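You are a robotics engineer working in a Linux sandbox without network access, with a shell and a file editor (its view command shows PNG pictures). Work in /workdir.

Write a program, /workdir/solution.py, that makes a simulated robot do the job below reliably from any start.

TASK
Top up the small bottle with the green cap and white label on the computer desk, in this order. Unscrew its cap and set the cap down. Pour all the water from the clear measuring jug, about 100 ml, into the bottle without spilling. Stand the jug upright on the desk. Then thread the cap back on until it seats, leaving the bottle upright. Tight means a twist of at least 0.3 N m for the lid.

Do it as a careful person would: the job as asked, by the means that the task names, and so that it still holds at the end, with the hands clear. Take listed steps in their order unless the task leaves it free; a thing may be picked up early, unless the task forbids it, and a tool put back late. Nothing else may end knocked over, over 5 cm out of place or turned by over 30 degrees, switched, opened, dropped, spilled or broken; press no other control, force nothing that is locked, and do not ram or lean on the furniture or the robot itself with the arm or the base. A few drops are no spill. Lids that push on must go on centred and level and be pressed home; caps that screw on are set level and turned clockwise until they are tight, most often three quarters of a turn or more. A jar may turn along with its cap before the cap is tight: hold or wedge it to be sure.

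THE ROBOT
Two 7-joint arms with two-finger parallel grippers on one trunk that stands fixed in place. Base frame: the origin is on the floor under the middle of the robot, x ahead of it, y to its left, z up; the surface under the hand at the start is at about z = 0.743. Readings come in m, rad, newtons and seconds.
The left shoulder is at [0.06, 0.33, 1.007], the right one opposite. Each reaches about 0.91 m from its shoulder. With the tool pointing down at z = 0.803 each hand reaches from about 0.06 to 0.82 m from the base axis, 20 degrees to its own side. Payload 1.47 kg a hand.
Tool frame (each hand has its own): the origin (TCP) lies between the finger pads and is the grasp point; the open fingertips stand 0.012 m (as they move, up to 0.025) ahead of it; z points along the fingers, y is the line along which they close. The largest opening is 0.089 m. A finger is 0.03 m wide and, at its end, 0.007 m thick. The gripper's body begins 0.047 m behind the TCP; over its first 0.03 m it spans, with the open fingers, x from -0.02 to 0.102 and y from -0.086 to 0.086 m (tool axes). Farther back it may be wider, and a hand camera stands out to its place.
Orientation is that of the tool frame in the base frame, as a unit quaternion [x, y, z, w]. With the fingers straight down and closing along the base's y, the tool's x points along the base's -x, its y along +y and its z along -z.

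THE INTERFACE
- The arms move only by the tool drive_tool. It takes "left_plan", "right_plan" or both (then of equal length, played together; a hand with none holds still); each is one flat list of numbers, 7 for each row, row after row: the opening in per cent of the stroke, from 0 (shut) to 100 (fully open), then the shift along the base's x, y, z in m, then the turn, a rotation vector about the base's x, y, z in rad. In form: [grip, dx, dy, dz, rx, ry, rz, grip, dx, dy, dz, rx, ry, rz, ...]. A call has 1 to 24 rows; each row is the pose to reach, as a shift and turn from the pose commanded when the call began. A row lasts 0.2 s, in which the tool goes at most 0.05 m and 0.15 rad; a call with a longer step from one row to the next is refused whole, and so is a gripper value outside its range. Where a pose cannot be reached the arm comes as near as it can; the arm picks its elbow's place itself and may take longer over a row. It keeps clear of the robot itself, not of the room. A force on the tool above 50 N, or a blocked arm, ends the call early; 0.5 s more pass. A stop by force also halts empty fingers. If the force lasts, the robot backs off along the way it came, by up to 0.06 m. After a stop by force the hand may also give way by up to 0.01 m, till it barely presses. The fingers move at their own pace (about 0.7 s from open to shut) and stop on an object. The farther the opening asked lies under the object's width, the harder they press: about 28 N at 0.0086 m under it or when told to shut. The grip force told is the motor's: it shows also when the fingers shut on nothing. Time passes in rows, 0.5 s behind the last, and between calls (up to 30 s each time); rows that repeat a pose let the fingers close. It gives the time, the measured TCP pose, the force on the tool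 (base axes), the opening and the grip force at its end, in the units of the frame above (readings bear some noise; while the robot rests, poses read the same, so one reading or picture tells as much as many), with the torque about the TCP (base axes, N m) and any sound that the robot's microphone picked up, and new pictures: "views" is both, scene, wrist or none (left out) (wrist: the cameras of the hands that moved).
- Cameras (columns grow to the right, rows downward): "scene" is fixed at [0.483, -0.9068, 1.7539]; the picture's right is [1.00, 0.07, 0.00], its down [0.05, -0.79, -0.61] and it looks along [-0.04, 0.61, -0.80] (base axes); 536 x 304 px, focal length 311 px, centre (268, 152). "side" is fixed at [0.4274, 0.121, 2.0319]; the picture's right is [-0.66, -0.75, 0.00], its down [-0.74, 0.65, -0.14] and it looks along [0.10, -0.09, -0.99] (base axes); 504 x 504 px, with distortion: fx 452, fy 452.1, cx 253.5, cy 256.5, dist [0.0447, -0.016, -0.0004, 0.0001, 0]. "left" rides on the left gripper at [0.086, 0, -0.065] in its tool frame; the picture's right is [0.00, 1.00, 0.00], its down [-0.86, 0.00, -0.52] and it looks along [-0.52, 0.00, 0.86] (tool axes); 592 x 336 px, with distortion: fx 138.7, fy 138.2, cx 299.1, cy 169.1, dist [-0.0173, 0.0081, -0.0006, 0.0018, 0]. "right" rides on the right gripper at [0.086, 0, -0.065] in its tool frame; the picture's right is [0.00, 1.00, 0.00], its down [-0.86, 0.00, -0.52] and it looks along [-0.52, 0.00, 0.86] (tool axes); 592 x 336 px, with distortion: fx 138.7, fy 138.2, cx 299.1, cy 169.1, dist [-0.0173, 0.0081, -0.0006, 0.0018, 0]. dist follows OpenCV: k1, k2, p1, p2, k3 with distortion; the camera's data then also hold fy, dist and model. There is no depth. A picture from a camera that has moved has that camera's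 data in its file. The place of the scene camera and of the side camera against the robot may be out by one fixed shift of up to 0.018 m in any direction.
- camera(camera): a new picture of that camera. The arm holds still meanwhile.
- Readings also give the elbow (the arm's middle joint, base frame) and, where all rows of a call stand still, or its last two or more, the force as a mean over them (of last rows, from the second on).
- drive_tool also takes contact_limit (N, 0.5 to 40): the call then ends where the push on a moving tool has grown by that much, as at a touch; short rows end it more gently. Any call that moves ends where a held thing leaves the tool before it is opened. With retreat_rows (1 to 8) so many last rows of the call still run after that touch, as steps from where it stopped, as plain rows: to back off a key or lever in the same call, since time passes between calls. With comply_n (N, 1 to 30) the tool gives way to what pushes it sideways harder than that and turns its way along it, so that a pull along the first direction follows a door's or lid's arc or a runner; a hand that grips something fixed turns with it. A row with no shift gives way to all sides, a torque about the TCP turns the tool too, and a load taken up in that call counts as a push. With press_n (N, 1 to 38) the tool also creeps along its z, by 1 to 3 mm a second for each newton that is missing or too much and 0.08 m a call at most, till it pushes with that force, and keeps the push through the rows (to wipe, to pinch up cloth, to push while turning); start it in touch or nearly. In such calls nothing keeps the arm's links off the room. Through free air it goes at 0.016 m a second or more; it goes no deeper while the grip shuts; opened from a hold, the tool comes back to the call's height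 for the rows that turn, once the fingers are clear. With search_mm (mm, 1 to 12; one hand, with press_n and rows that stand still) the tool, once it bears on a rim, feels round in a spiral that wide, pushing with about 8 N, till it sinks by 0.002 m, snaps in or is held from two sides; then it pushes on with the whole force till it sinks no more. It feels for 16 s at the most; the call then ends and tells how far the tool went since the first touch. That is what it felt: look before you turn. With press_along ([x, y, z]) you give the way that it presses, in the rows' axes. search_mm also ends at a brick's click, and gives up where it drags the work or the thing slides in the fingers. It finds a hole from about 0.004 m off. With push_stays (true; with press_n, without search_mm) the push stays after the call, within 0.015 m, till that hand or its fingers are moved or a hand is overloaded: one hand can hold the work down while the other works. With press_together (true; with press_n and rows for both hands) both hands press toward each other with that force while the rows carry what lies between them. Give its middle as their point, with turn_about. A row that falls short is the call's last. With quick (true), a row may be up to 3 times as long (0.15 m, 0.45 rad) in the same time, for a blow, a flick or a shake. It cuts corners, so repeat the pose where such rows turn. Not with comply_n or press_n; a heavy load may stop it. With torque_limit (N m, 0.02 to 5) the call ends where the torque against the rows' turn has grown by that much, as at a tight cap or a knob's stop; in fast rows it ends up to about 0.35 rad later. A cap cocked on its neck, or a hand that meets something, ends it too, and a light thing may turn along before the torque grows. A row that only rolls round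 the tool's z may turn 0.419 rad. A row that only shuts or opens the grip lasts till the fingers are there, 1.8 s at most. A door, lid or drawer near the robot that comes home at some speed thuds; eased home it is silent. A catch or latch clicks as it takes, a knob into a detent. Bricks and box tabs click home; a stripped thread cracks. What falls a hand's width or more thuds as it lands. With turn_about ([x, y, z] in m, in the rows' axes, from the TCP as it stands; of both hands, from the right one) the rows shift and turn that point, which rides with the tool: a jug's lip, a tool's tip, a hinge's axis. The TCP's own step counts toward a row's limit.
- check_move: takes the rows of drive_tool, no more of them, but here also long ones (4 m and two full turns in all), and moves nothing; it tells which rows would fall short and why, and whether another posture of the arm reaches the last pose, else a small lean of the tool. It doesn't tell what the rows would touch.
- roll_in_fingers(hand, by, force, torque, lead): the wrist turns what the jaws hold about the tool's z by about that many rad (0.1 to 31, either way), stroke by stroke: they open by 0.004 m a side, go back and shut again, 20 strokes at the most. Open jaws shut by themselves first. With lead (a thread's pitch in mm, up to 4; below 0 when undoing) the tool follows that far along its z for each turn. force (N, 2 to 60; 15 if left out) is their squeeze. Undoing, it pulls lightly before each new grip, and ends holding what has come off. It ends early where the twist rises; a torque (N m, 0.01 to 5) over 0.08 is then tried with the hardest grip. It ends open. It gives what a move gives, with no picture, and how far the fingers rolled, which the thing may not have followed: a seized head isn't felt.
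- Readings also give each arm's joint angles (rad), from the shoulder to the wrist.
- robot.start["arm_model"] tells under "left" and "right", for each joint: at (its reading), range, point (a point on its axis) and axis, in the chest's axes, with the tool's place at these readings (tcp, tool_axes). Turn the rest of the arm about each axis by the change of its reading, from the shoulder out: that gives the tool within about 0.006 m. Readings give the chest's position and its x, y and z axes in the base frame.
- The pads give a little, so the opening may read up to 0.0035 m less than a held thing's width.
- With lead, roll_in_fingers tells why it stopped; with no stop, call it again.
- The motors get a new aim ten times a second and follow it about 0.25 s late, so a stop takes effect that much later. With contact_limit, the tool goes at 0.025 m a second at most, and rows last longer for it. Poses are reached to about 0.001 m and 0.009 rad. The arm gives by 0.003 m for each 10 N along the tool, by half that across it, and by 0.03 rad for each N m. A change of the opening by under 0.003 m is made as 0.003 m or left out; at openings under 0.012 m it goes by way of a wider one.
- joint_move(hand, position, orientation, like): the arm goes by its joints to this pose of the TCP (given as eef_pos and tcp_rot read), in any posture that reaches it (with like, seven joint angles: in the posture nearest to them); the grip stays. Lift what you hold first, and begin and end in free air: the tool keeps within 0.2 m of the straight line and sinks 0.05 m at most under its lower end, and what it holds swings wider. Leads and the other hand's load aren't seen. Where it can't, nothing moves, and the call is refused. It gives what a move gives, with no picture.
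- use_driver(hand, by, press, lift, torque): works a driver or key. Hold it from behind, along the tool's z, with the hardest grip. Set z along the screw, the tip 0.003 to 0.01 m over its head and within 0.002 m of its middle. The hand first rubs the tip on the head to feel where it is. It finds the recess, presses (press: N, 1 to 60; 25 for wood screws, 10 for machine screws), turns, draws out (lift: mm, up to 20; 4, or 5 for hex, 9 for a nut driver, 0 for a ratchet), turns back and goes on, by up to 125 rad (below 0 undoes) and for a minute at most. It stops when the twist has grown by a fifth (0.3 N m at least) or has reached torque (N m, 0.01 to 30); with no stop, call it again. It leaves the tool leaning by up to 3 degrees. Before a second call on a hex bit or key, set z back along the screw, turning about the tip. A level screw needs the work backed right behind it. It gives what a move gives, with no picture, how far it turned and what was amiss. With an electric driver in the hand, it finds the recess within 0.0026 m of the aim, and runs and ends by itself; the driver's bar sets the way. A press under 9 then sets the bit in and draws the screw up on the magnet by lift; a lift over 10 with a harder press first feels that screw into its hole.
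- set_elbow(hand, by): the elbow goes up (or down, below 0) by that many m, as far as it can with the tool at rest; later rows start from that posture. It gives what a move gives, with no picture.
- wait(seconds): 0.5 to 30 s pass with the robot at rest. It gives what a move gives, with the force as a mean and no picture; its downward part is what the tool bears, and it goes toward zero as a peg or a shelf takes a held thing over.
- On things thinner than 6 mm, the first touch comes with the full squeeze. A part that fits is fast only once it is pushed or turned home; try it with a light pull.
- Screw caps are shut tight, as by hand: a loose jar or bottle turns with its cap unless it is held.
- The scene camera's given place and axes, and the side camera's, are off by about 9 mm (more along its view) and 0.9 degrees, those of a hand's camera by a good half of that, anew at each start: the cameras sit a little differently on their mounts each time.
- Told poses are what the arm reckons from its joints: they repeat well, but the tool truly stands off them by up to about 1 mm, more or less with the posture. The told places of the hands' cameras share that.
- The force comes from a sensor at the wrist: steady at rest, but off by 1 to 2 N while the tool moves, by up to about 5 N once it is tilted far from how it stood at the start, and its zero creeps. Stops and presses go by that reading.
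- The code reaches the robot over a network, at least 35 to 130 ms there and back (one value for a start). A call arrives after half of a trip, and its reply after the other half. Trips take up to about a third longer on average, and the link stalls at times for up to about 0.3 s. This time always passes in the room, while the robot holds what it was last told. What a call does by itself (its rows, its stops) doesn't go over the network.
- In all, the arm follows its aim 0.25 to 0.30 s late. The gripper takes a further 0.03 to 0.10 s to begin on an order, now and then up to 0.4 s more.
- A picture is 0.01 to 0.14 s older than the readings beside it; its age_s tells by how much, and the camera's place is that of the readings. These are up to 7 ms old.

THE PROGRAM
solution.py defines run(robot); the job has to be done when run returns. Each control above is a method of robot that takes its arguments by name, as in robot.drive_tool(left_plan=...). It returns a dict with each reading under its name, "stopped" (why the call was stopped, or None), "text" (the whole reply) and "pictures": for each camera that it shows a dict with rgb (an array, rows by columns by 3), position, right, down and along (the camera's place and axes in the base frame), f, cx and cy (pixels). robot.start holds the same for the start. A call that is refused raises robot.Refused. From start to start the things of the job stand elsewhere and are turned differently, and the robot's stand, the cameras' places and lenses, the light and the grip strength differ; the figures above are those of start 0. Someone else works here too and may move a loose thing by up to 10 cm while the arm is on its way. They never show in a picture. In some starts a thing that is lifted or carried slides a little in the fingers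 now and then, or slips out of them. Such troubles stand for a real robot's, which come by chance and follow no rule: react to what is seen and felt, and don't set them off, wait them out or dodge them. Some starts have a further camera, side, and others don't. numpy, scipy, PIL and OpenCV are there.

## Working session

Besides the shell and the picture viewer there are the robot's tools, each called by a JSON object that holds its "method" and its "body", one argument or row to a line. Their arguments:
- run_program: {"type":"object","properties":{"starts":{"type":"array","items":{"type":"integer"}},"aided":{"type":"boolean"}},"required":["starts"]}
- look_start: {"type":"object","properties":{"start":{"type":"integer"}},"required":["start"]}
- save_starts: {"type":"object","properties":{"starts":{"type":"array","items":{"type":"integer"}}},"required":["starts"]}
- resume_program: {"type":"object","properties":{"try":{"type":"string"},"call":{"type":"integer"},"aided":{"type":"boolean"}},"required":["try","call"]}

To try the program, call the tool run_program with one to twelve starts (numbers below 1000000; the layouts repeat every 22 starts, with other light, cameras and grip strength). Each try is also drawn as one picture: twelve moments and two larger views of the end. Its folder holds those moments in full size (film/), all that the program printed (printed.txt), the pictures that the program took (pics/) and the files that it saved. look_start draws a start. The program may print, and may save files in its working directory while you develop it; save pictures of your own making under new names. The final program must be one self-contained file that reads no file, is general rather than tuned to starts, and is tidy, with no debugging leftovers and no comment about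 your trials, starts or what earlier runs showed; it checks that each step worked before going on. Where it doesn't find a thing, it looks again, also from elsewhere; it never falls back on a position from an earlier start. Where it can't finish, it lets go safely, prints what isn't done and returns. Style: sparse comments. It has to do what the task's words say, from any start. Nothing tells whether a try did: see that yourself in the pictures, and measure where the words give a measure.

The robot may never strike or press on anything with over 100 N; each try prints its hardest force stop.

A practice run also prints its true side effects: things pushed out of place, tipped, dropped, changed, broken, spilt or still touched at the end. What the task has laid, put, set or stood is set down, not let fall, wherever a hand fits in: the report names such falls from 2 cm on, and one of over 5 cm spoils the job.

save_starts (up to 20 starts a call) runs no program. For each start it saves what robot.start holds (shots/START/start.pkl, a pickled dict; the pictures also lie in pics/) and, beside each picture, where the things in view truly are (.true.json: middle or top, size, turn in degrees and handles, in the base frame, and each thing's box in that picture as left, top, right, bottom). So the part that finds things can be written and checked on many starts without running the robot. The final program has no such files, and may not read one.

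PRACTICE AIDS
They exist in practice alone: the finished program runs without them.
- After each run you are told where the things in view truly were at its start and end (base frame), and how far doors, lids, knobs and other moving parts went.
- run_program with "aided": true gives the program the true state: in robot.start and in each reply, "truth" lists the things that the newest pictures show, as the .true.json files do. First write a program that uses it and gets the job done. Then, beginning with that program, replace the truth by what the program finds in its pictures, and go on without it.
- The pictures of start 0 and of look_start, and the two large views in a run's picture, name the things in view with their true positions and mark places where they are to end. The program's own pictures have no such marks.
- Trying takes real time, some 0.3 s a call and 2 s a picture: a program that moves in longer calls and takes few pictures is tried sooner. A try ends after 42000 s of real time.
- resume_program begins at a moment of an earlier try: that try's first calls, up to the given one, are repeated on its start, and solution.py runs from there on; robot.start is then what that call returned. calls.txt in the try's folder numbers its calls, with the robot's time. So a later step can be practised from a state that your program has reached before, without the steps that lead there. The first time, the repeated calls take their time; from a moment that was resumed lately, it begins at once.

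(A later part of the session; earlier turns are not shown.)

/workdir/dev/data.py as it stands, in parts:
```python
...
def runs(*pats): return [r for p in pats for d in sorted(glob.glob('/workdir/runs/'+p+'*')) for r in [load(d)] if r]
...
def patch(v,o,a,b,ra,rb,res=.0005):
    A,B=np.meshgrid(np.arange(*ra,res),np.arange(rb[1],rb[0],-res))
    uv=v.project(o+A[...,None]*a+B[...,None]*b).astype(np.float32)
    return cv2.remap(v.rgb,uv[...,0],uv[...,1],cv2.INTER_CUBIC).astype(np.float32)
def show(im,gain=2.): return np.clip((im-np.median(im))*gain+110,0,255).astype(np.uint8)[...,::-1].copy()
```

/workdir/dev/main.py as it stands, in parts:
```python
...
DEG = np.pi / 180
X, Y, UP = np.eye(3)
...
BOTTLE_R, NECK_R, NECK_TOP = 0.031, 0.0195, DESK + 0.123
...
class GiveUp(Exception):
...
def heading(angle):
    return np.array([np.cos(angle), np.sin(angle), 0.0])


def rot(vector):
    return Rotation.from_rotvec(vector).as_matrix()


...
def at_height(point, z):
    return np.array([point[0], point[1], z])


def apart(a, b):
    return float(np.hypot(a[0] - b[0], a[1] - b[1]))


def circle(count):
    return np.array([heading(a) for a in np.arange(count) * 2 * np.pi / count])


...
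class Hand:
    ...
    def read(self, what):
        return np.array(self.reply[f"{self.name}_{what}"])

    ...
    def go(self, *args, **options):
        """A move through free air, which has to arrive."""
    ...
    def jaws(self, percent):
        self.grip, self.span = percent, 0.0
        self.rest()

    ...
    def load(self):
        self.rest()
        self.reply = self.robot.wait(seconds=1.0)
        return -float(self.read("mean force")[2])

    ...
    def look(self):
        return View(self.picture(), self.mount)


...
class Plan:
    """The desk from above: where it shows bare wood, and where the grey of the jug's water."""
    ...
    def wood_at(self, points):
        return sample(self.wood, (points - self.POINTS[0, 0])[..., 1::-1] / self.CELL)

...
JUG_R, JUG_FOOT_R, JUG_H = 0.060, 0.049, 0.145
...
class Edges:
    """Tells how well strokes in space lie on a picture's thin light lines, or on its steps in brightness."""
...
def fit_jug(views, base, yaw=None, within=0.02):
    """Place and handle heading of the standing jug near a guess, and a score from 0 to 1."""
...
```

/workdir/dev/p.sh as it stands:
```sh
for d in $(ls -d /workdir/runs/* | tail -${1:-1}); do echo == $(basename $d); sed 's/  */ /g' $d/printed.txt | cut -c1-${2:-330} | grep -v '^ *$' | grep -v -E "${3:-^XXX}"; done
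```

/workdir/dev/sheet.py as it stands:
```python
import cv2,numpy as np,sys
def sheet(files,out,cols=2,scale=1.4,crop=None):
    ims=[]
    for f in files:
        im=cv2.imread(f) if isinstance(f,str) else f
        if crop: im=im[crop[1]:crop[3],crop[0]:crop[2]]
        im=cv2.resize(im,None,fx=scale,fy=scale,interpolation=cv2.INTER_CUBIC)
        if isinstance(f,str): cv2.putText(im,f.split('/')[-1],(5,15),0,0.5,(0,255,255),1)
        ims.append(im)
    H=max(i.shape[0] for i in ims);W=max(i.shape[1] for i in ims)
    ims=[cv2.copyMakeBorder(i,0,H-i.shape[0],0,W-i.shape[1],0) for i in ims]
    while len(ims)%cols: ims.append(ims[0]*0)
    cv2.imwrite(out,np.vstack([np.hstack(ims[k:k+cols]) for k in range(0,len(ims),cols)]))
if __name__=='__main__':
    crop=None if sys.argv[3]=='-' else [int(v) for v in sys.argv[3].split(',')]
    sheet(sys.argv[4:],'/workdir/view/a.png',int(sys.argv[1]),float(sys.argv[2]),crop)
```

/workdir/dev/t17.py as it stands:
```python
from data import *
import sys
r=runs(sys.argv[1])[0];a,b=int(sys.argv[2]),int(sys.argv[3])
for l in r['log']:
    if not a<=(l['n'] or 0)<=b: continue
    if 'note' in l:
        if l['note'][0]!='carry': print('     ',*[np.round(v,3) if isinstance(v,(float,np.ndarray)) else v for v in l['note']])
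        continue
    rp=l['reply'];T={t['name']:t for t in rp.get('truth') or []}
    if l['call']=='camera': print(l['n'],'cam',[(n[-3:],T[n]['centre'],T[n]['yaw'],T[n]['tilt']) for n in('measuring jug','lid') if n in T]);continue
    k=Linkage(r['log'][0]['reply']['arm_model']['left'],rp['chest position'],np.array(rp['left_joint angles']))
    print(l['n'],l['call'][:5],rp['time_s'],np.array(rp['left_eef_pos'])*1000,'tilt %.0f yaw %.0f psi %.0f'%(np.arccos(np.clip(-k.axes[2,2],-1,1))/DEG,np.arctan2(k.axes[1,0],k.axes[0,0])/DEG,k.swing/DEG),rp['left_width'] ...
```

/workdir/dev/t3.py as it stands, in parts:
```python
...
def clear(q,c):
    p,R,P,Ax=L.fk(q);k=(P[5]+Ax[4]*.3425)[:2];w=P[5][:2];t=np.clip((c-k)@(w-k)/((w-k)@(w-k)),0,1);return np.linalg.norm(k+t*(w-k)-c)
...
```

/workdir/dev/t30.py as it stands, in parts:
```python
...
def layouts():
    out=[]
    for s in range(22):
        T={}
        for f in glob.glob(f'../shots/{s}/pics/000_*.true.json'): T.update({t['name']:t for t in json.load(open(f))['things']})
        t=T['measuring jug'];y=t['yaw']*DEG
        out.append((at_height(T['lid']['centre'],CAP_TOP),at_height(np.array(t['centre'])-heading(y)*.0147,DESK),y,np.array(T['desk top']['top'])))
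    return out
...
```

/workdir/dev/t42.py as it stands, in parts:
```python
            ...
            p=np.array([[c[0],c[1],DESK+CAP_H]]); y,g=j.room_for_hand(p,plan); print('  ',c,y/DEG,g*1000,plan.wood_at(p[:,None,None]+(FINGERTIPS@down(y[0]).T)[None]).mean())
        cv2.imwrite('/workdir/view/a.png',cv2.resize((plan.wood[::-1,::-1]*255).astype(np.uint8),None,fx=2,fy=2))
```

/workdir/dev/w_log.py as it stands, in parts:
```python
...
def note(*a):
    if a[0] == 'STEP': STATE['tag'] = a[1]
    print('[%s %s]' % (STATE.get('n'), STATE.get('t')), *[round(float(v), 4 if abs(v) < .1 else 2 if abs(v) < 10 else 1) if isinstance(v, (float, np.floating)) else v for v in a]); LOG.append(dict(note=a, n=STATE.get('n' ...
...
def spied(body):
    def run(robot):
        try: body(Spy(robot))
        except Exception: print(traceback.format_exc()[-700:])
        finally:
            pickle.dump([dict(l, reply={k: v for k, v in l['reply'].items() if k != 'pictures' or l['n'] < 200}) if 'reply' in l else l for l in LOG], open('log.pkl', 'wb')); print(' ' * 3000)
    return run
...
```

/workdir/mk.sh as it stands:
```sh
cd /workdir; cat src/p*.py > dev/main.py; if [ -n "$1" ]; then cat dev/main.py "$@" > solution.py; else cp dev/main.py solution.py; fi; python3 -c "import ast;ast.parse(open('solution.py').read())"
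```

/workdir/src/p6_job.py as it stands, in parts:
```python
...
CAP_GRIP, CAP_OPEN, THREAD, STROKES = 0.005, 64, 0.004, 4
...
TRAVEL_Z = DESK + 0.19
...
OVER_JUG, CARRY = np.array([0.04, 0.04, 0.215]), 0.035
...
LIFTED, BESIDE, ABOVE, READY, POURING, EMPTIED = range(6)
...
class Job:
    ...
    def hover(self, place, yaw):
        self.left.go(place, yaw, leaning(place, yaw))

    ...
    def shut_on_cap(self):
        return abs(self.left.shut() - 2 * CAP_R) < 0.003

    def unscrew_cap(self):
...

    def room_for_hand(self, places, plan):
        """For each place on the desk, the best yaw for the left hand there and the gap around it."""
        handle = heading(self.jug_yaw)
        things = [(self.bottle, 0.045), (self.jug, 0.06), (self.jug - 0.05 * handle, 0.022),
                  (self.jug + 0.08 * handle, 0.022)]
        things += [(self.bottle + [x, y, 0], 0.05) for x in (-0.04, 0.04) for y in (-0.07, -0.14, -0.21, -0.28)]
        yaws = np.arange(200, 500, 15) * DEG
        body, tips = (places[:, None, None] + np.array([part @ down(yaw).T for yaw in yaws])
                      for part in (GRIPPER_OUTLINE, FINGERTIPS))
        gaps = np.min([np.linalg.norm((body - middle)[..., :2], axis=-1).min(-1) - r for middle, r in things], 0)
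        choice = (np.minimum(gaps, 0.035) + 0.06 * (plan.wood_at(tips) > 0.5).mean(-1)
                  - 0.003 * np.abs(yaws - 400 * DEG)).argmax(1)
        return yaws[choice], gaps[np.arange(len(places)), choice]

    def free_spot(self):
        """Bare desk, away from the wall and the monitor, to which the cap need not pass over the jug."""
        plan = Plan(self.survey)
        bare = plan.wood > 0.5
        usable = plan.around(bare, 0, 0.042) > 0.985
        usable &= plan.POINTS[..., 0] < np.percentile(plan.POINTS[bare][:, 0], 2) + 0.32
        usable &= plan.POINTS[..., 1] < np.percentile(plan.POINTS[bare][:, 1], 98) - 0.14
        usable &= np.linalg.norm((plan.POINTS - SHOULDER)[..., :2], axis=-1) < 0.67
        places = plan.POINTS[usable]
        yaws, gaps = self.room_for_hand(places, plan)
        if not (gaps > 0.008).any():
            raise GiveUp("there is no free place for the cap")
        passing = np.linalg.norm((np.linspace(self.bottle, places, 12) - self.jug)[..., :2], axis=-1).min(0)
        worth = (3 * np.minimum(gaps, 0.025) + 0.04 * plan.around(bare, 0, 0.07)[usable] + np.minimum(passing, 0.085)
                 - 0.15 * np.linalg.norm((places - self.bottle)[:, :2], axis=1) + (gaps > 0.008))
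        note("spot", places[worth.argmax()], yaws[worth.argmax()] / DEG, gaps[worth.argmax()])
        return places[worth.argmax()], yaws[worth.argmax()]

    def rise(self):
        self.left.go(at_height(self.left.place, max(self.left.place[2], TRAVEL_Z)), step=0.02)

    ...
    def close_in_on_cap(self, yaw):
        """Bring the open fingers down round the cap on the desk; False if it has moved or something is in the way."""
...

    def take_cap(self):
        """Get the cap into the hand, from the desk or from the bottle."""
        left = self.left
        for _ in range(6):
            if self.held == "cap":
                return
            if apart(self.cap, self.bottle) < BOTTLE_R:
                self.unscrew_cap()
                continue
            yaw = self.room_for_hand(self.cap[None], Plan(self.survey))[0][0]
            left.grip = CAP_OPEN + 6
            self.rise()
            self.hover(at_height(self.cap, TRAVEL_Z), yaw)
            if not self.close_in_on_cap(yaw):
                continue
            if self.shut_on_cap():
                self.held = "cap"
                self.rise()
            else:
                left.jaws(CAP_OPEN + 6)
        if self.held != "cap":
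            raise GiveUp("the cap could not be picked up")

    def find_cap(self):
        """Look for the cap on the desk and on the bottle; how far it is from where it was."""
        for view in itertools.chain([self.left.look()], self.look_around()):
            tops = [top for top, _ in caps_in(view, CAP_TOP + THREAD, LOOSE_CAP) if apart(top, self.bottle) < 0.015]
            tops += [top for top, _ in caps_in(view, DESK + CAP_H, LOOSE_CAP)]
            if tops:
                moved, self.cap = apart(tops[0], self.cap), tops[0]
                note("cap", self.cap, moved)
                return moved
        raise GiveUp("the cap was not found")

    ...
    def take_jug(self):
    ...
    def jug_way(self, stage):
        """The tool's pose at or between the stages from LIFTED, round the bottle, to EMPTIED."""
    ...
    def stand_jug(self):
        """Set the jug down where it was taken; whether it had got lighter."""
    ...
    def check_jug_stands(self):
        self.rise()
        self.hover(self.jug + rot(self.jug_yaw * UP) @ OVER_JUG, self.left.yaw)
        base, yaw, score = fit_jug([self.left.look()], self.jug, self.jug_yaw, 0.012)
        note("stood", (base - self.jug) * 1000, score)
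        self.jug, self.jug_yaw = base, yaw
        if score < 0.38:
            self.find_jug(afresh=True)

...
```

```bash
cd /workdir; sh dev/p.sh 6 150 'marks|held jug|carry|swing|twist|jug near|mount|STEP|\] jug|spot|screw [0-9]|held cap|stood|touch|EMU (jug|cap|bottle)|moved| 0.00[0-9]*$'
```

```text
== 027_start1
[62 102.2] SLIP cap
[106 174.1] EMU drop ('pour the water', 'jug') 0.0256
[108 177.3] SLIP jug
[145 234.9] poured 46.8
[162 262.9] weights 2.73 1.59
[168 269.4] cap [ 0.61 -0.035 0.763] 0.0778
[176 285.6] EMU drop ('screw the cap on', 'cap') 0.082
[178 289.7] SLIP cap
[181 292.4] cap [0.575 0.041 0.763] 0.0819
Stopped: the cap could not be picked up. Not done: screw the cap on.
== 027_start12
[57 90.2] EMU drop ('unscrew the cap', 'cap') 0.0335
[59 93.3] SLIP cap
[113 173.1] EMU drop ('pour the water', 'jug') 0.0154
[128 205.1] poured -27.0
[130 208.0] cross -14.5
[131 209.5] cross -9.07
[132 210.4] cross -4.2
[133 211.4] cross -0.38
[134 212.2] cross 3.42
[153 241.2] weights 2.79 1.78
[159 246.4] cap [ 0.604 -0.06 0.763] 0.063
[167 261.6] EMU drop ('screw the cap on', 'cap') 0.04
[169 265.8] SLIP cap
[185 293.7] seat [ 0. 0. -2.815]
== 027_start19
[55 90.9] EMU drop ('unscrew the cap', 'cap') 0.0346
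[57 94.1] SLIP cap
[71 122.7] EMU drop ('set the cap down', 'cap') -0.0909
[73 126.8] SLIP cap
[76 129.2] cap [0.61 0.237 0.763] 0.26
Stopped: the cap could not be picked up. Not done: set the cap down, pour the water, stand the emptied jug on the desk, screw the cap on.
== 027_start2
[61 92.8] SLIP cap
[105 161.1] EMU drop ('pour the water', 'jug') 0.0267
[107 164.1] SLIP jug
[149 227.1] poured 36.6
[167 257.6] weights 2.54 1.76
[173 264.2] cap [0.615 0.175 0.763] 0.0875
[181 279.9] EMU drop ('screw the cap on', 'cap') 0.11
[182 282.4] !! drive_tool ['heard: thud']
[183 283.7] SLIP cap
[186 285.9] cap [0.612 0.182 0.763] 0.0107
[198 309.6] seat [ 0. 0. -0.069]
== 027_start5
[104 166.6] poured 42.0
[123 196.3] weights 2.75 1.75
[129 203.5] cap [0.69 0.181 0.763] 0.0356
[137 219.8] EMU drop ('screw the cap on', 'cap') 0.0409
[139 224.1] SLIP cap
[142 226.4] cap [0.693 0.169 0.763] 0.0155
[155 249.0] seat [ 0. 0. 13.3]
[156 254.3] searched [-0.51 -0.037 -0.1 ]
== 027_start8
[108 175.5] poured 36.1
[125 202.3] weights 2.93 1.65
[132 211.8] cap [0.556 0.01 0.763] 0.0389
[140 226.8] EMU drop ('screw the cap on', 'cap') 0.11
[141 229.0] !! drive_tool ['heard: thud']
[142 230.2] SLIP cap
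[145 232.4] cap [ 0.558 -0.003 0.763] 0.014
[158 255.8] seat [ 0. 0. 14.33]
[159 264.3] searched [0.777 1.235 0.83 ]
```

```bash
cd /workdir; for s in 1 2; do sed 's/  */ /g' runs/027_start$s/printed.txt | grep -v '^ *$' | awk -F'[][ ]' '$2>=55 && $2<=80' | cut -c1-200; echo; done; cd dev; python3 t17.py 027_start2 55 64 | cut -c1-170;  sed 's/  */ /g' ../runs/027_start1/printed.txt | grep -v '^ *$' | awk -F'[][ ]' '$2>=178' | cut -c1-120 | head -20
```

```text
[60 98.8] EMU drop ('unscrew the cap', 'cap') 0.0089
[62 102.2] SLIP cap
[65 104.6] cap [ 0.544 -0.138 0.873] 0.0028
[74 125.3] STEP set the cap down
[78 139.2] touch [0. 0. 0.9]
[80 142.9] STEP pour the water
[80 142.9] EMU jug [-0.016 -0.063 0. ]

[59 89.6] EMU drop ('unscrew the cap', 'cap') 0.0078
[61 92.8] SLIP cap
[64 95.0] cap [ 0.406 -0.003 0.873] 0.0036
[73 115.0] STEP set the cap down
[77 127.4] touch [ 0. 0. -0.2]
[79 131.0] STEP pour the water
[79 131.0] EMU jug [0.009 0.073 0. ]

55 drive 81.8 [408.7  -4.9 877.3] tilt 0 yaw 45 psi 41 0.0564 [0.4, -0.3, -0.4] [1.3, 0.2, -0.1] 
56 drive 83.0 [408.7  -4.7 877.4] tilt 0 yaw 45 psi 41 0.0452 [0.3, -0.3, -0.2] [1.4, 0.4, -0.2] 
57 drive 86.0 [409.1  -5.2 878.1] tilt 0 yaw 135 psi 59 0.0452 [0.6, -0.3, -0.2] [1.5, 0.2, -0.1] 
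58 drive 88.8 [408.8  -5.1 890.2] tilt 0 yaw 135 psi 59 0.0452 [0.1, -0.4, -0.4] [1.4, 0.3, -0.1] 
59 drive 89.6 [409.   -5.3 898.2] tilt 0 yaw 135 psi 59 0.0452 [0.3, -0.3, 0.0] [1.2, 0.4, 0.1] 
      EMU drop ('unscrew the cap', 'cap') 0.008
60 drive 91.8 [409.   -5.2 898.1] tilt 0 yaw 135 psi 59 0.0 [0.3, -0.2, 0.1] [1.5, 0.3, -0.1] 
61 drive 92.8 [409.4  -4.5 933.5] tilt 0 yaw 135 psi 59 0.0 [0.5, 0.2, -0.2] [1.5, 0.3, 0.0] 
      SLIP cap
62 drive 94.2 [409.4  -4.7 933.3] tilt 0 yaw 135 psi 59 0.0573 [0.4, 0.1, -0.1] [1.5, 0.3, 0.0] 
63 drive 95.0 [409.4  -4.6 933.3] tilt 0 yaw 135 psi 59 0.0573 [0.4, 0.1, -0.1] [1.7, 0.4, -0.2] 
64 cam [('jug', [0.406, 0.13, 0.815], 180.0, 0), ('lid', [0.409, -0.005, 0.863], -176.0, 0)]
      cap [ 0.4 -0.   0.9] 0.004
[178 289.7] SLIP cap
[181 292.4] cap [0.575 0.041 0.763] 0.0819
[184 295.4] cap [0.576 0.04 0.763] 0.0014
[197 314.1] jug [0.482 0.024 0.743] 99.3 0.76
[200 317.9] cap [0.575 0.04 0.763] 0.0003
[213 336.5] jug [0.482 0.024 0.743] 99.5 0.76
[216 340.0] cap [0.576 0.04 0.763] 0.0003
[229 358.6] jug [0.482 0.024 0.743] 99.3 0.78
[232 362.1] cap [0.575 0.04 0.763] 0.0005
[245 382.3] jug [0.481 0.023 0.743] 99.8 0.79
[248 385.8] cap [0.575 0.04 0.763] 0.0001
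[261 404.7] jug [0.481 0.023 0.743] 100.0 0.74
[264 408.4] cap [0.575 0.04 0.763] 0.0001
[277 427.4] jug [0.481 0.022 0.743] 100.5 0.76
Stopped: the cap could not be picked up. Not done: screw the cap on.
```

```bash
cd /workdir/dev; cat > t43.py <<'E'
from data import *
np.set_printoptions(precision=2)
rng=np.random.default_rng(0)
for r in runs('022_','024_start0','019_start3','027_start5','027_start8'):
    N=[l for l in r['log'] if 'note' in l]; g=lambda k:[l['note'] for l in N if l['note'][0]==k]
    if not g('stood'): continue
    jn=g('jug near')[-1]; base=jn[1]+g('stood')[-1][1]/1000; yaw=jn[2]*DEG
    out=[]
    for v in [v for v in r['V'] if v['tag']=='screw the cap on'][:3]:
        E=Edges(v['view'],1.5)
        s=fit_jug([v['view']],base,yaw,.003)[2]
        f=max(fit_jug([v['view']],base+heading(rng.uniform(0,7))*rng.uniform(.025,.1),yaw,.003)[2] for _ in range(4))
        out.append('%.2f/%.2f'%(s,f))
    print(r['name'],out)
E
python3 t43.py
```

```text
022_start69 ['0.42/0.15', '0.00/0.00', '0.26/0.18']
022_start70 ['0.57/0.34', '0.03/0.05', '0.30/0.11']
022_start71 ['0.50/0.25', '0.03/0.03', '0.22/0.13']
022_start72 ['0.72/0.32', '0.01/0.01', '0.20/0.10']
022_start73 ['0.70/0.38', '0.00/0.02', '0.45/0.20']
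022_start74 ['0.45/0.09', '0.03/0.04', '0.53/0.27']
022_start75 ['0.58/0.20', '0.04/0.04', '0.37/0.13']
022_start77 ['0.55/0.14', '0.05/0.03', '0.29/0.09']
022_start78 ['0.37/0.27', '0.01/0.02', '0.41/0.12']
022_start84 ['0.42/0.21', '0.03/0.03', '0.11/0.03']
022_start85 ['0.26/0.19', '0.03/0.04', '0.29/0.19']
022_start87 ['0.53/0.19', '0.00/0.00', '0.25/0.11']
024_start0 ['0.06/0.14', '0.08/0.16', '0.01/0.02']
019_start3 ['0.14/0.22', '0.14/0.30', '0.13/0.14']
027_start5 ['0.25/0.27', '0.35/0.25', '0.04/0.03']
027_start8 ['0.35/0.13', '0.59/0.20', '0.02/0.02']
```

```bash
cd /workdir/dev; python3 t17.py 027_start12 122 138 q | cut -c1-200 | grep -v -E 'marks|held jug'; python3 - <<'E'
import pickle
for d,ns in (('027_start12',(126,127,128,129,130)),):
    for l in pickle.load(open('/workdir/runs/'+d+'/log.pkl','rb')):
        if 'reply' in l and l['n'] in ns: print(l['n'],l['reply']['left_elbow'],l['reply']['right_elbow'],[x[:200] for x in l['reply']['text'].split('\n') if not x.startswith(('left_','right_','chest','time','truth'))])
E
cat t30.py | head -50
```

```text
122 drive 188.7 [ 582.2  -78.5 1003.3] tilt 47 yaw -66 psi 52 0.0481 [-0.7, 0.0, -2.4] [-1.0, -0.9, -0.5] [ 1.7  0.9 -1.3  1.6  0.1  0.9 -0.4]
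123 set_e 190.2 [ 582.1  -78.7 1003.4] tilt 47 yaw -66 psi 18 0.0481 [-0.1, -1.2, -2.4] [-1.0, -0.8, -0.5] [ 1.3  0.6 -0.6  1.5 -0.6  1.  -0. ]
      swing 51.896 11.0 18.008
124 cam [('jug', [0.592, -0.072, 0.909], 25.0, 48), ('lid', [0.604, -0.06, 0.753], -152.0, 0)]
125 drive 192.7 [567.3 -84.9 993.5] tilt 54 yaw -66 psi 20 0.0481 [0.1, -0.1, -2.0] [-1.4, -0.9, -0.5] [ 1.4  0.6 -0.7  1.6 -0.7  1.   0.2]
126 cam [('jug', [0.587, -0.075, 0.902], 25.0, 55), ('lid', [0.604, -0.06, 0.753], -152.0, 0)]
127 drive 198.6 [ 491.2 -120.3 1018. ] tilt 88 yaw -66 psi 30 0.0473 [-0.5, -0.2, -2.5] [-0.9, -0.7, -0.6] [ 1.8  0.8 -0.8  1.6 -1.1  1.3  0.6]
128 drive 205.1 [ 444.3 -142.4 1007.7] tilt 109 yaw -65 psi -27 0.0473 [-0.1, -0.2, -2.0] [-1.0, -1.0, -0.6] [ 0.9  0.9  0.6  1.6 -2.1  2.2  0.7]
      poured -26.957
      STEP stand the emptied jug on the desk
129 drive 206.8 [ 491.4 -120.3 1018.3] tilt 88 yaw -66 psi -29 0.0473 [-0.2, -0.1, -1.7] [-1.0, -1.2, -0.6] [ 0.7  0.8  0.8  1.6 -1.9  2.   0.6]
130 set_e 208.0 [ 491.7 -120.1 1018.6] tilt 88 yaw -66 psi -14 0.0473 [0.2, -0.6, -1.4] [-1.0, -1.0, -0.6] [ 0.9  0.6  0.4  1.6 -1.7  1.8  0.6]
      swing -28.758 24.0 -14.498
      cross -14.498
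131 joint 209.5 [ 491.7 -121.  1017.7] tilt 88 yaw -66 psi -9 0.0464 [-0.3, 0.0, -1.7] [-1.0, -1.0, -0.6] [ 1.   0.6  0.3  1.6 -1.6  1.7  0.6]
      cross -9.065
132 joint 210.4 [ 491.6 -121.4 1017.7] tilt 88 yaw -66 psi -4 0.0464 [-0.4, 0.2, -2.1] [-1.0, -0.9, -0.6] [ 1.1  0.6  0.1  1.6 -1.6  1.7  0.6]
      cross -4.197
133 joint 211.4 [ 491.9 -120.9 1018. ] tilt 88 yaw -66 psi -0 0.0464 [-0.3, 0.1, -1.9] [-1.2, -0.9, -0.7] [ 1.2  0.6  0.   1.6 -1.5  1.6  0.6]
      cross -0.384
134 joint 212.2 [ 491.6 -121.2 1017.5] tilt 88 yaw -66 psi 3 0.0464 [0.0, -0.2, -1.6] [-1.2, -0.9, -0.7] [ 1.3  0.6 -0.1  1.6 -1.5  1.6  0.6]
      cross 3.418
135 joint 213.1 [ 491.8 -120.9 1017.7] tilt 88 yaw -66 psi 7 0.0464 [-0.5, -0.1, -1.6] [-1.1, -1.1, -0.6] [ 1.4  0.6 -0.2  1.6 -1.4  1.5  0.6]
136 set_e 214.3 [ 491.7 -121.  1017.5] tilt 88 yaw -66 psi 22 0.0464 [-0.3, -0.5, -1.4] [-1.0, -0.8, -0.5] [ 1.7  0.7 -0.6  1.6 -1.2  1.4  0.6]
      swing 7.215 24.0 21.529
137 drive 215.9 [ 531.4 -102.3 1012.7] tilt 71 yaw -66 psi 17 0.0464 [-0.4, 0.0, -2.3] [-1.3, -0.8, -0.6] [ 1.5  0.6 -0.6  1.6 -1.1  1.2  0.4]
138 set_e 217.3 [ 530.6 -102.2 1011.8] tilt 71 yaw -66 psi 45 0.0464 [-0.5, 0.2, -1.8] [-1.1, -0.9, -0.5] [ 1.9  0.9 -1.2  1.7 -0.6  0.9  0.2]
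      swing 16.99 46.155 45.4
from data import *
import json,main,kin
from t3 import clear
main.note=lambda *a:0
def layouts():
    out=[]
    for s in range(22):
        T={}
        for f in glob.glob(f'../shots/{s}/pics/000_*.true.json'): T.update({t['name']:t for t in json.load(open(f))['things']})
        t=T['measuring jug'];y=t['yaw']*DEG
        out.append((at_height(T['lid']['centre'],CAP_TOP),at_height(np.array(t['centre'])-heading(y)*.0147,DESK),y,np.array(T['desk top']['top'])))
    return out
S=pickle.load(open('../shots/0/start.pkl','rb'))
def arm_at(p,a,psi):
    k=Linkage(S['arm_model']['left'],S['chest position'],np.array([1.6,.7,-.9,1.6,-.6,.9,.1]));p0,a0=k.place,k.axes
    for t in np.linspace(0,1,12): k.reach(p0+(p-p0)*t,rot(t*rotvec(a@a0.T))@a0)
    k.swing_to(psi);return k
def mast(q):
    p,R,P,Ax=kin.L.fk(q);c=P[5]+Ax[4]*.3425;return min(apart(x,[-.19,0]) for x in np.linspace(c,P[5],8))
if __name__=='__main__':
  Ls=layouts();print([(i,(l[0][:2]*1000).astype(int).tolist()) for i,l in enumerate(Ls)])
  for yaw in (25,10,-5,-20):
    main.POUR_YAW=(360+yaw)*DEG
    for psi in (24,8,0,-10):
        out=[]
        for i in (21,8,11,12,15,19):
            J=Job.__new__(Job);J.bottle,J.jug,J.jug_yaw,D=Ls[i];J.grasp=JUG_GRASP
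            k=arm_at(*J.jug_way(2),psi*DEG);R=[]
            for s in np.arange(2,5.01,.1): k.reach(*J.jug_way(s));R.append((mast(k.angles),k.angles[5],clear(k.angles,D[:2]+[-.29,.49])))
            m=np.min(R,0);out.append('m%2.0f q%.1f w%2.0f p%3.0f'%(m[0]*100,m[1],m[2]*100,k.swing/DEG))
        print(yaw,psi,' | '.join(out))Traceback (most recent call last):
  File "<stdin>", line 4, in <module>
KeyError: 'left_elbow'
```

```bash
cd /workdir/dev; cat > t44.py <<'E'
from data import *
from t3 import clear
import t30
Ls=t30.layouts()
for d in sorted(glob.glob('/workdir/runs/02[247]_*')):
    try: L=pickle.load(open(d+'/log.pkl','rb'))
    except Exception: continue
    s=int(d.split('start')[1]); D=Ls[s%22][3]
    c=[(clear(np.array(l['reply']['left_joint angles']),D[:2]+[-.29,.49]),l['n'],l['tag'][:12]) for l in L if 'reply' in l and 'left_joint angles' in l['reply'] and l['n']>4]
    pour=[l for l in L if l.get('note',[0])[0]=='poured']
    m=min(c); print(d[-11:],'layout',s%22,'min clear %.3f'%m[0],m[1:],[round(p['note'][1]) for p in pour], ['%.3f'%x[0] for x in c if pour and pour[0]['n']<=x[1]<=pour[0]['n']+1])
E
python3 t44.py
```

```text
022_start69 layout 3 min clear 0.211 (55, 'pour the wat') [39] ['0.523', '0.443']
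022_start70 layout 4 min clear 0.197 (89, 'stand the em') [55] ['0.543', '0.478']
022_start71 layout 5 min clear 0.204 (82, 'stand the em') [48] ['0.541', '0.475']
022_start72 layout 6 min clear 0.210 (85, 'stand the em') [47] ['0.517', '0.450']
022_start73 layout 7 min clear 0.205 (64, 'pour the wat') [45] ['0.503', '0.432']
022_start74 layout 8 min clear 0.215 (82, 'stand the em') [31] ['0.532', '0.424']
022_start75 layout 9 min clear 0.241 (53, 'pour the wat') [33] ['0.522', '0.406']
022_start77 layout 11 min clear 0.211 (24, 'find the jug') [17] ['0.479', '0.389']
022_start78 layout 12 min clear 0.219 (91, 'stand the em') [-2] ['0.432', '0.359']
022_start84 layout 18 min clear 0.224 (23, 'find the jug') [43] ['0.521', '0.452']
022_start85 layout 19 min clear 0.216 (85, 'stand the em') [52] ['0.529', '0.472']
022_start87 layout 21 min clear 0.198 (52, 'pour the wat') [21] ['0.506', '0.392']
/024_start0 layout 0 min clear 0.162 (68, 'pour the wat') [41] ['0.488', '0.427']
024_start12 layout 12 min clear 0.280 (36, 'find the jug') [] []
024_start15 layout 15 min clear 0.231 (153, 'stand the em') [55] ['0.460', '0.411']
/027_start1 layout 1 min clear 0.185 (112, 'pour the wat') [47] ['0.494', '0.442']
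027_start12 layout 12 min clear 0.217 (90, 'pour the wat') [-27] ['0.346', '0.283']
027_start19 layout 19 min clear 0.186 (102, 'set the cap ') [] []
/027_start2 layout 2 min clear 0.211 (137, 'pour the wat') [37] ['0.504', '0.415']
/027_start5 layout 5 min clear 0.207 (84, 'pour the wat') [42] ['0.529', '0.468']
/027_start8 layout 8 min clear 0.215 (84, 'pour the wat') [36] ['0.523', '0.446']
```

```bash
cd /workdir/dev; cat > t45.py <<'E'
from data import *
import sys
rows=[]
for r in runs(*sys.argv[1:]):
    V=[v for v in r['V'] if v['tag'].startswith('stand')]; P=[v for v in r['V'] if v['tag'].startswith('pour')]
    N=[l for l in r['log'] if l.get('note',[0])[0]=='jug near'][-1]['note']; b=N[1]
    S=[v for v in r['V'] if v['tag'].startswith('screw')]
    first=[v for v in P if abs(v['view'].origin[2]-1.02)<.02][-1]
    ims=[patch(v['view'],b+.004*UP,X,Y,(-.075,.075),(-.075,.075)) for v in (first,V[-1])]
    bt=[l for l in r['log'] if l.get('note',[0])[0]=='mount'][-1]['note'][2]
    ims.append(patch(V[-1]['view'],at_height(bt,NECK_TOP),X,Y,(-.075,.075),(-.075,.075)))
    rows.append(np.hstack([show(i,1.8) for i in ims]))
cv2.imwrite('/workdir/view/a.png',np.vstack(rows))
E
python3 t45.py 027_start5 027_start8 027_start2
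```

```text
(no output)
```

View /workdir/view/a.png

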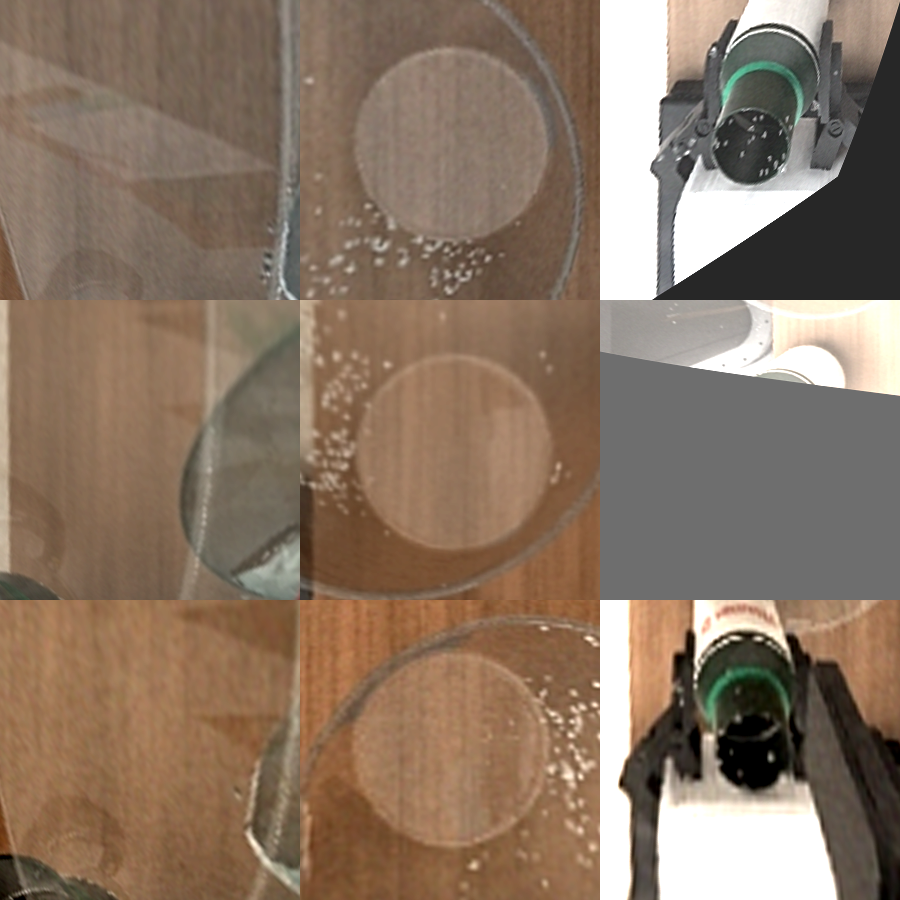

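```bash
cd /workdir/dev; cat > t45.py <<'E'
from data import *
import sys
ims=[]
for r in runs(*sys.argv[1:]):
    V=[v for v in r['V'] if v['tag'].startswith('stand')]
    N=[l for l in r['log'] if l.get('note',[0])[0]=='jug near'][-1]['note']; b=N[1]; h=heading(N[2]*DEG)
    ims.append(show(patch(V[-1]['view'],b+.05*UP-.03*h,h,np.cross(UP,h),(-.075,.075),(-.075,.075)),1.8))
cv2.imwrite('/workdir/view/a.png',np.vstack([np.hstack(ims[:3]),np.hstack(ims[3:])]))
E
python3 t45.py 027_start5 027_start8 027_start2 022_start71 022_start74 022_start69
```

```text
(no output)
```

View /workdir/view/a.png

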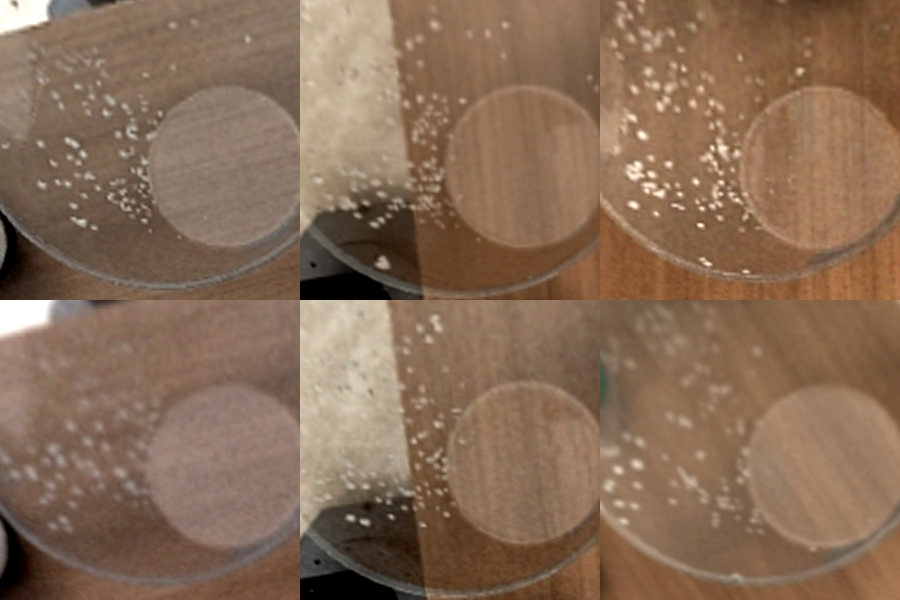

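```bash
cd /workdir
python3 - <<'E'
p='src/p6_job.py'; s=open(p).read()
s=s.replace('def room_for_hand(self, places, plan):','def room_for_hand(self, places, plan, jug):')
s=s.replace('''        things = [(self.bottle, 0.045), (self.jug, 0.06), (self.jug - 0.05 * handle, 0.022),
                  (self.jug + 0.08 * handle, 0.022)]
''','''        things = [(self.bottle, 0.045), (jug, JUG_R), (jug - 0.05 * handle, 0.022), (jug + 0.08 * handle, 0.022)]
''')
s=s.replace('self.room_for_hand(places, plan)','self.room_for_hand(places, plan, self.jug)')
a=s.index('    def take_cap(self):'); b=s.index('    def find_cap(self):')
s=s[:a]+'''    def yaw_for_cap(self):
        """The left hand's yaw for the cap on the desk; the jug is stood aside if it leaves no room."""
        plan = Plan(self.survey)
        shifts = np.vstack([np.zeros(3)] + [length * circle(16) for length in (0.04, 0.06, 0.08)])
        yaws, gaps = np.hstack([self.room_for_hand(self.cap[None], plan, self.jug + shift) for shift in shifts])
        feet = shifts[:, None] + JUG_R * circle(24)
        free = ((plan.wood_at(self.jug + feet) > 0.5) | (np.linalg.norm(feet, axis=-1) < 0.065)).mean(1)
        off_bottle = np.array([apart(self.jug + shift, self.bottle) for shift in shifts])
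        worth = (np.minimum(gaps, 0.012) + 0.2 * free + 0.5 * np.minimum(off_bottle, min(off_bottle[0], 0.15))
                 - 0.05 * np.linalg.norm(shifts, axis=1))
        best = worth.argmax() if gaps[0] < 0 else 0
        note("room", gaps[0], gaps[best], shifts[best], yaws[best] / DEG, free[best])
        if best:
            self.take_jug()
            self.jug = self.jug + shifts[best]
            self.left.go(self.jug_way(LIFTED)[0], step=0.02)
            self.stand_jug()
        return yaws[best]

    def take_cap(self):
        """Get the cap into the hand, from the desk or from the bottle."""
        left = self.left
        for attempt in range(7):
            if self.held == "cap":
                return
            if apart(self.cap, self.bottle) < BOTTLE_R:
                self.unscrew_cap()
                continue
            yaw = self.yaw_for_cap()
            left.grip = CAP_OPEN + 6
            self.rise()
            self.hover(at_height(self.cap, TRAVEL_Z), yaw)
            if attempt == 0 and fit_jug([left.look()], self.jug, self.jug_yaw, 0.003)[2] < 0.35:
                self.check_jug_stands()
            elif self.close_in_on_cap(yaw):
                if self.shut_on_cap():
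                    self.held = "cap"
                    self.rise()
                else:
                    left.jaws(CAP_OPEN + 6)
        if self.held != "cap":
            raise GiveUp("the cap could not be picked up")

'''+s[b:]
s=s.replace("self.hover(self.jug + rot(self.jug_yaw * UP) @ OVER_JUG, self.left.yaw)","self.hover(self.jug + rot(self.jug_yaw * UP) @ OVER_JUG, self.jug_yaw - 90 * DEG)")
open(p,'w').write(s)
E
cat > dev/w_near.py <<'E'

# emulates the empty jug being moved next to the cap; no pour
_run = run
def body(robot):
    rng = np.random.default_rng(int(robot.start['pictures']['left']['rgb'].sum()))
    Job.pour = lambda self: None
    def put(self):
        self.take_jug(); old = self.jug; plan = Plan(self.survey); best = None
        for _ in range(3000):
            s = heading(rng.uniform(0, 7)) * rng.uniform(.02, .1); p = old + s; feet = p + .062 * circle(24)
            if not ((plan.wood_at(feet[None])[0] > .5) | (np.linalg.norm(feet - old, axis=1) < .066)).all(): continue
            h = p + .08 * heading(self.jug_yaw)
            if apart(p, self.bottle) < .115 or apart(h, self.bottle) < .08 or apart(h, self.cap) < .045 or p[1] < self.bottle[1] + .02: continue
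            if apart(p, self.cap) > .088 and (best is None or apart(p, self.cap) < apart(best, self.cap)): best = p
            if best is not None and apart(best, self.cap) < .1: break
        note('EMU jug', best - old, apart(best, self.cap))
        self.jug = best; self.left.go(self.jug_way(LIFTED)[0], step=.02); self.stand_jug(); self.jug = old
    Job.put_jug_back = put
    _run(robot)
run = spied(body)
E
sh mk.sh dev/w_log.py dev/w_near.py
```

```text
(no output)
```

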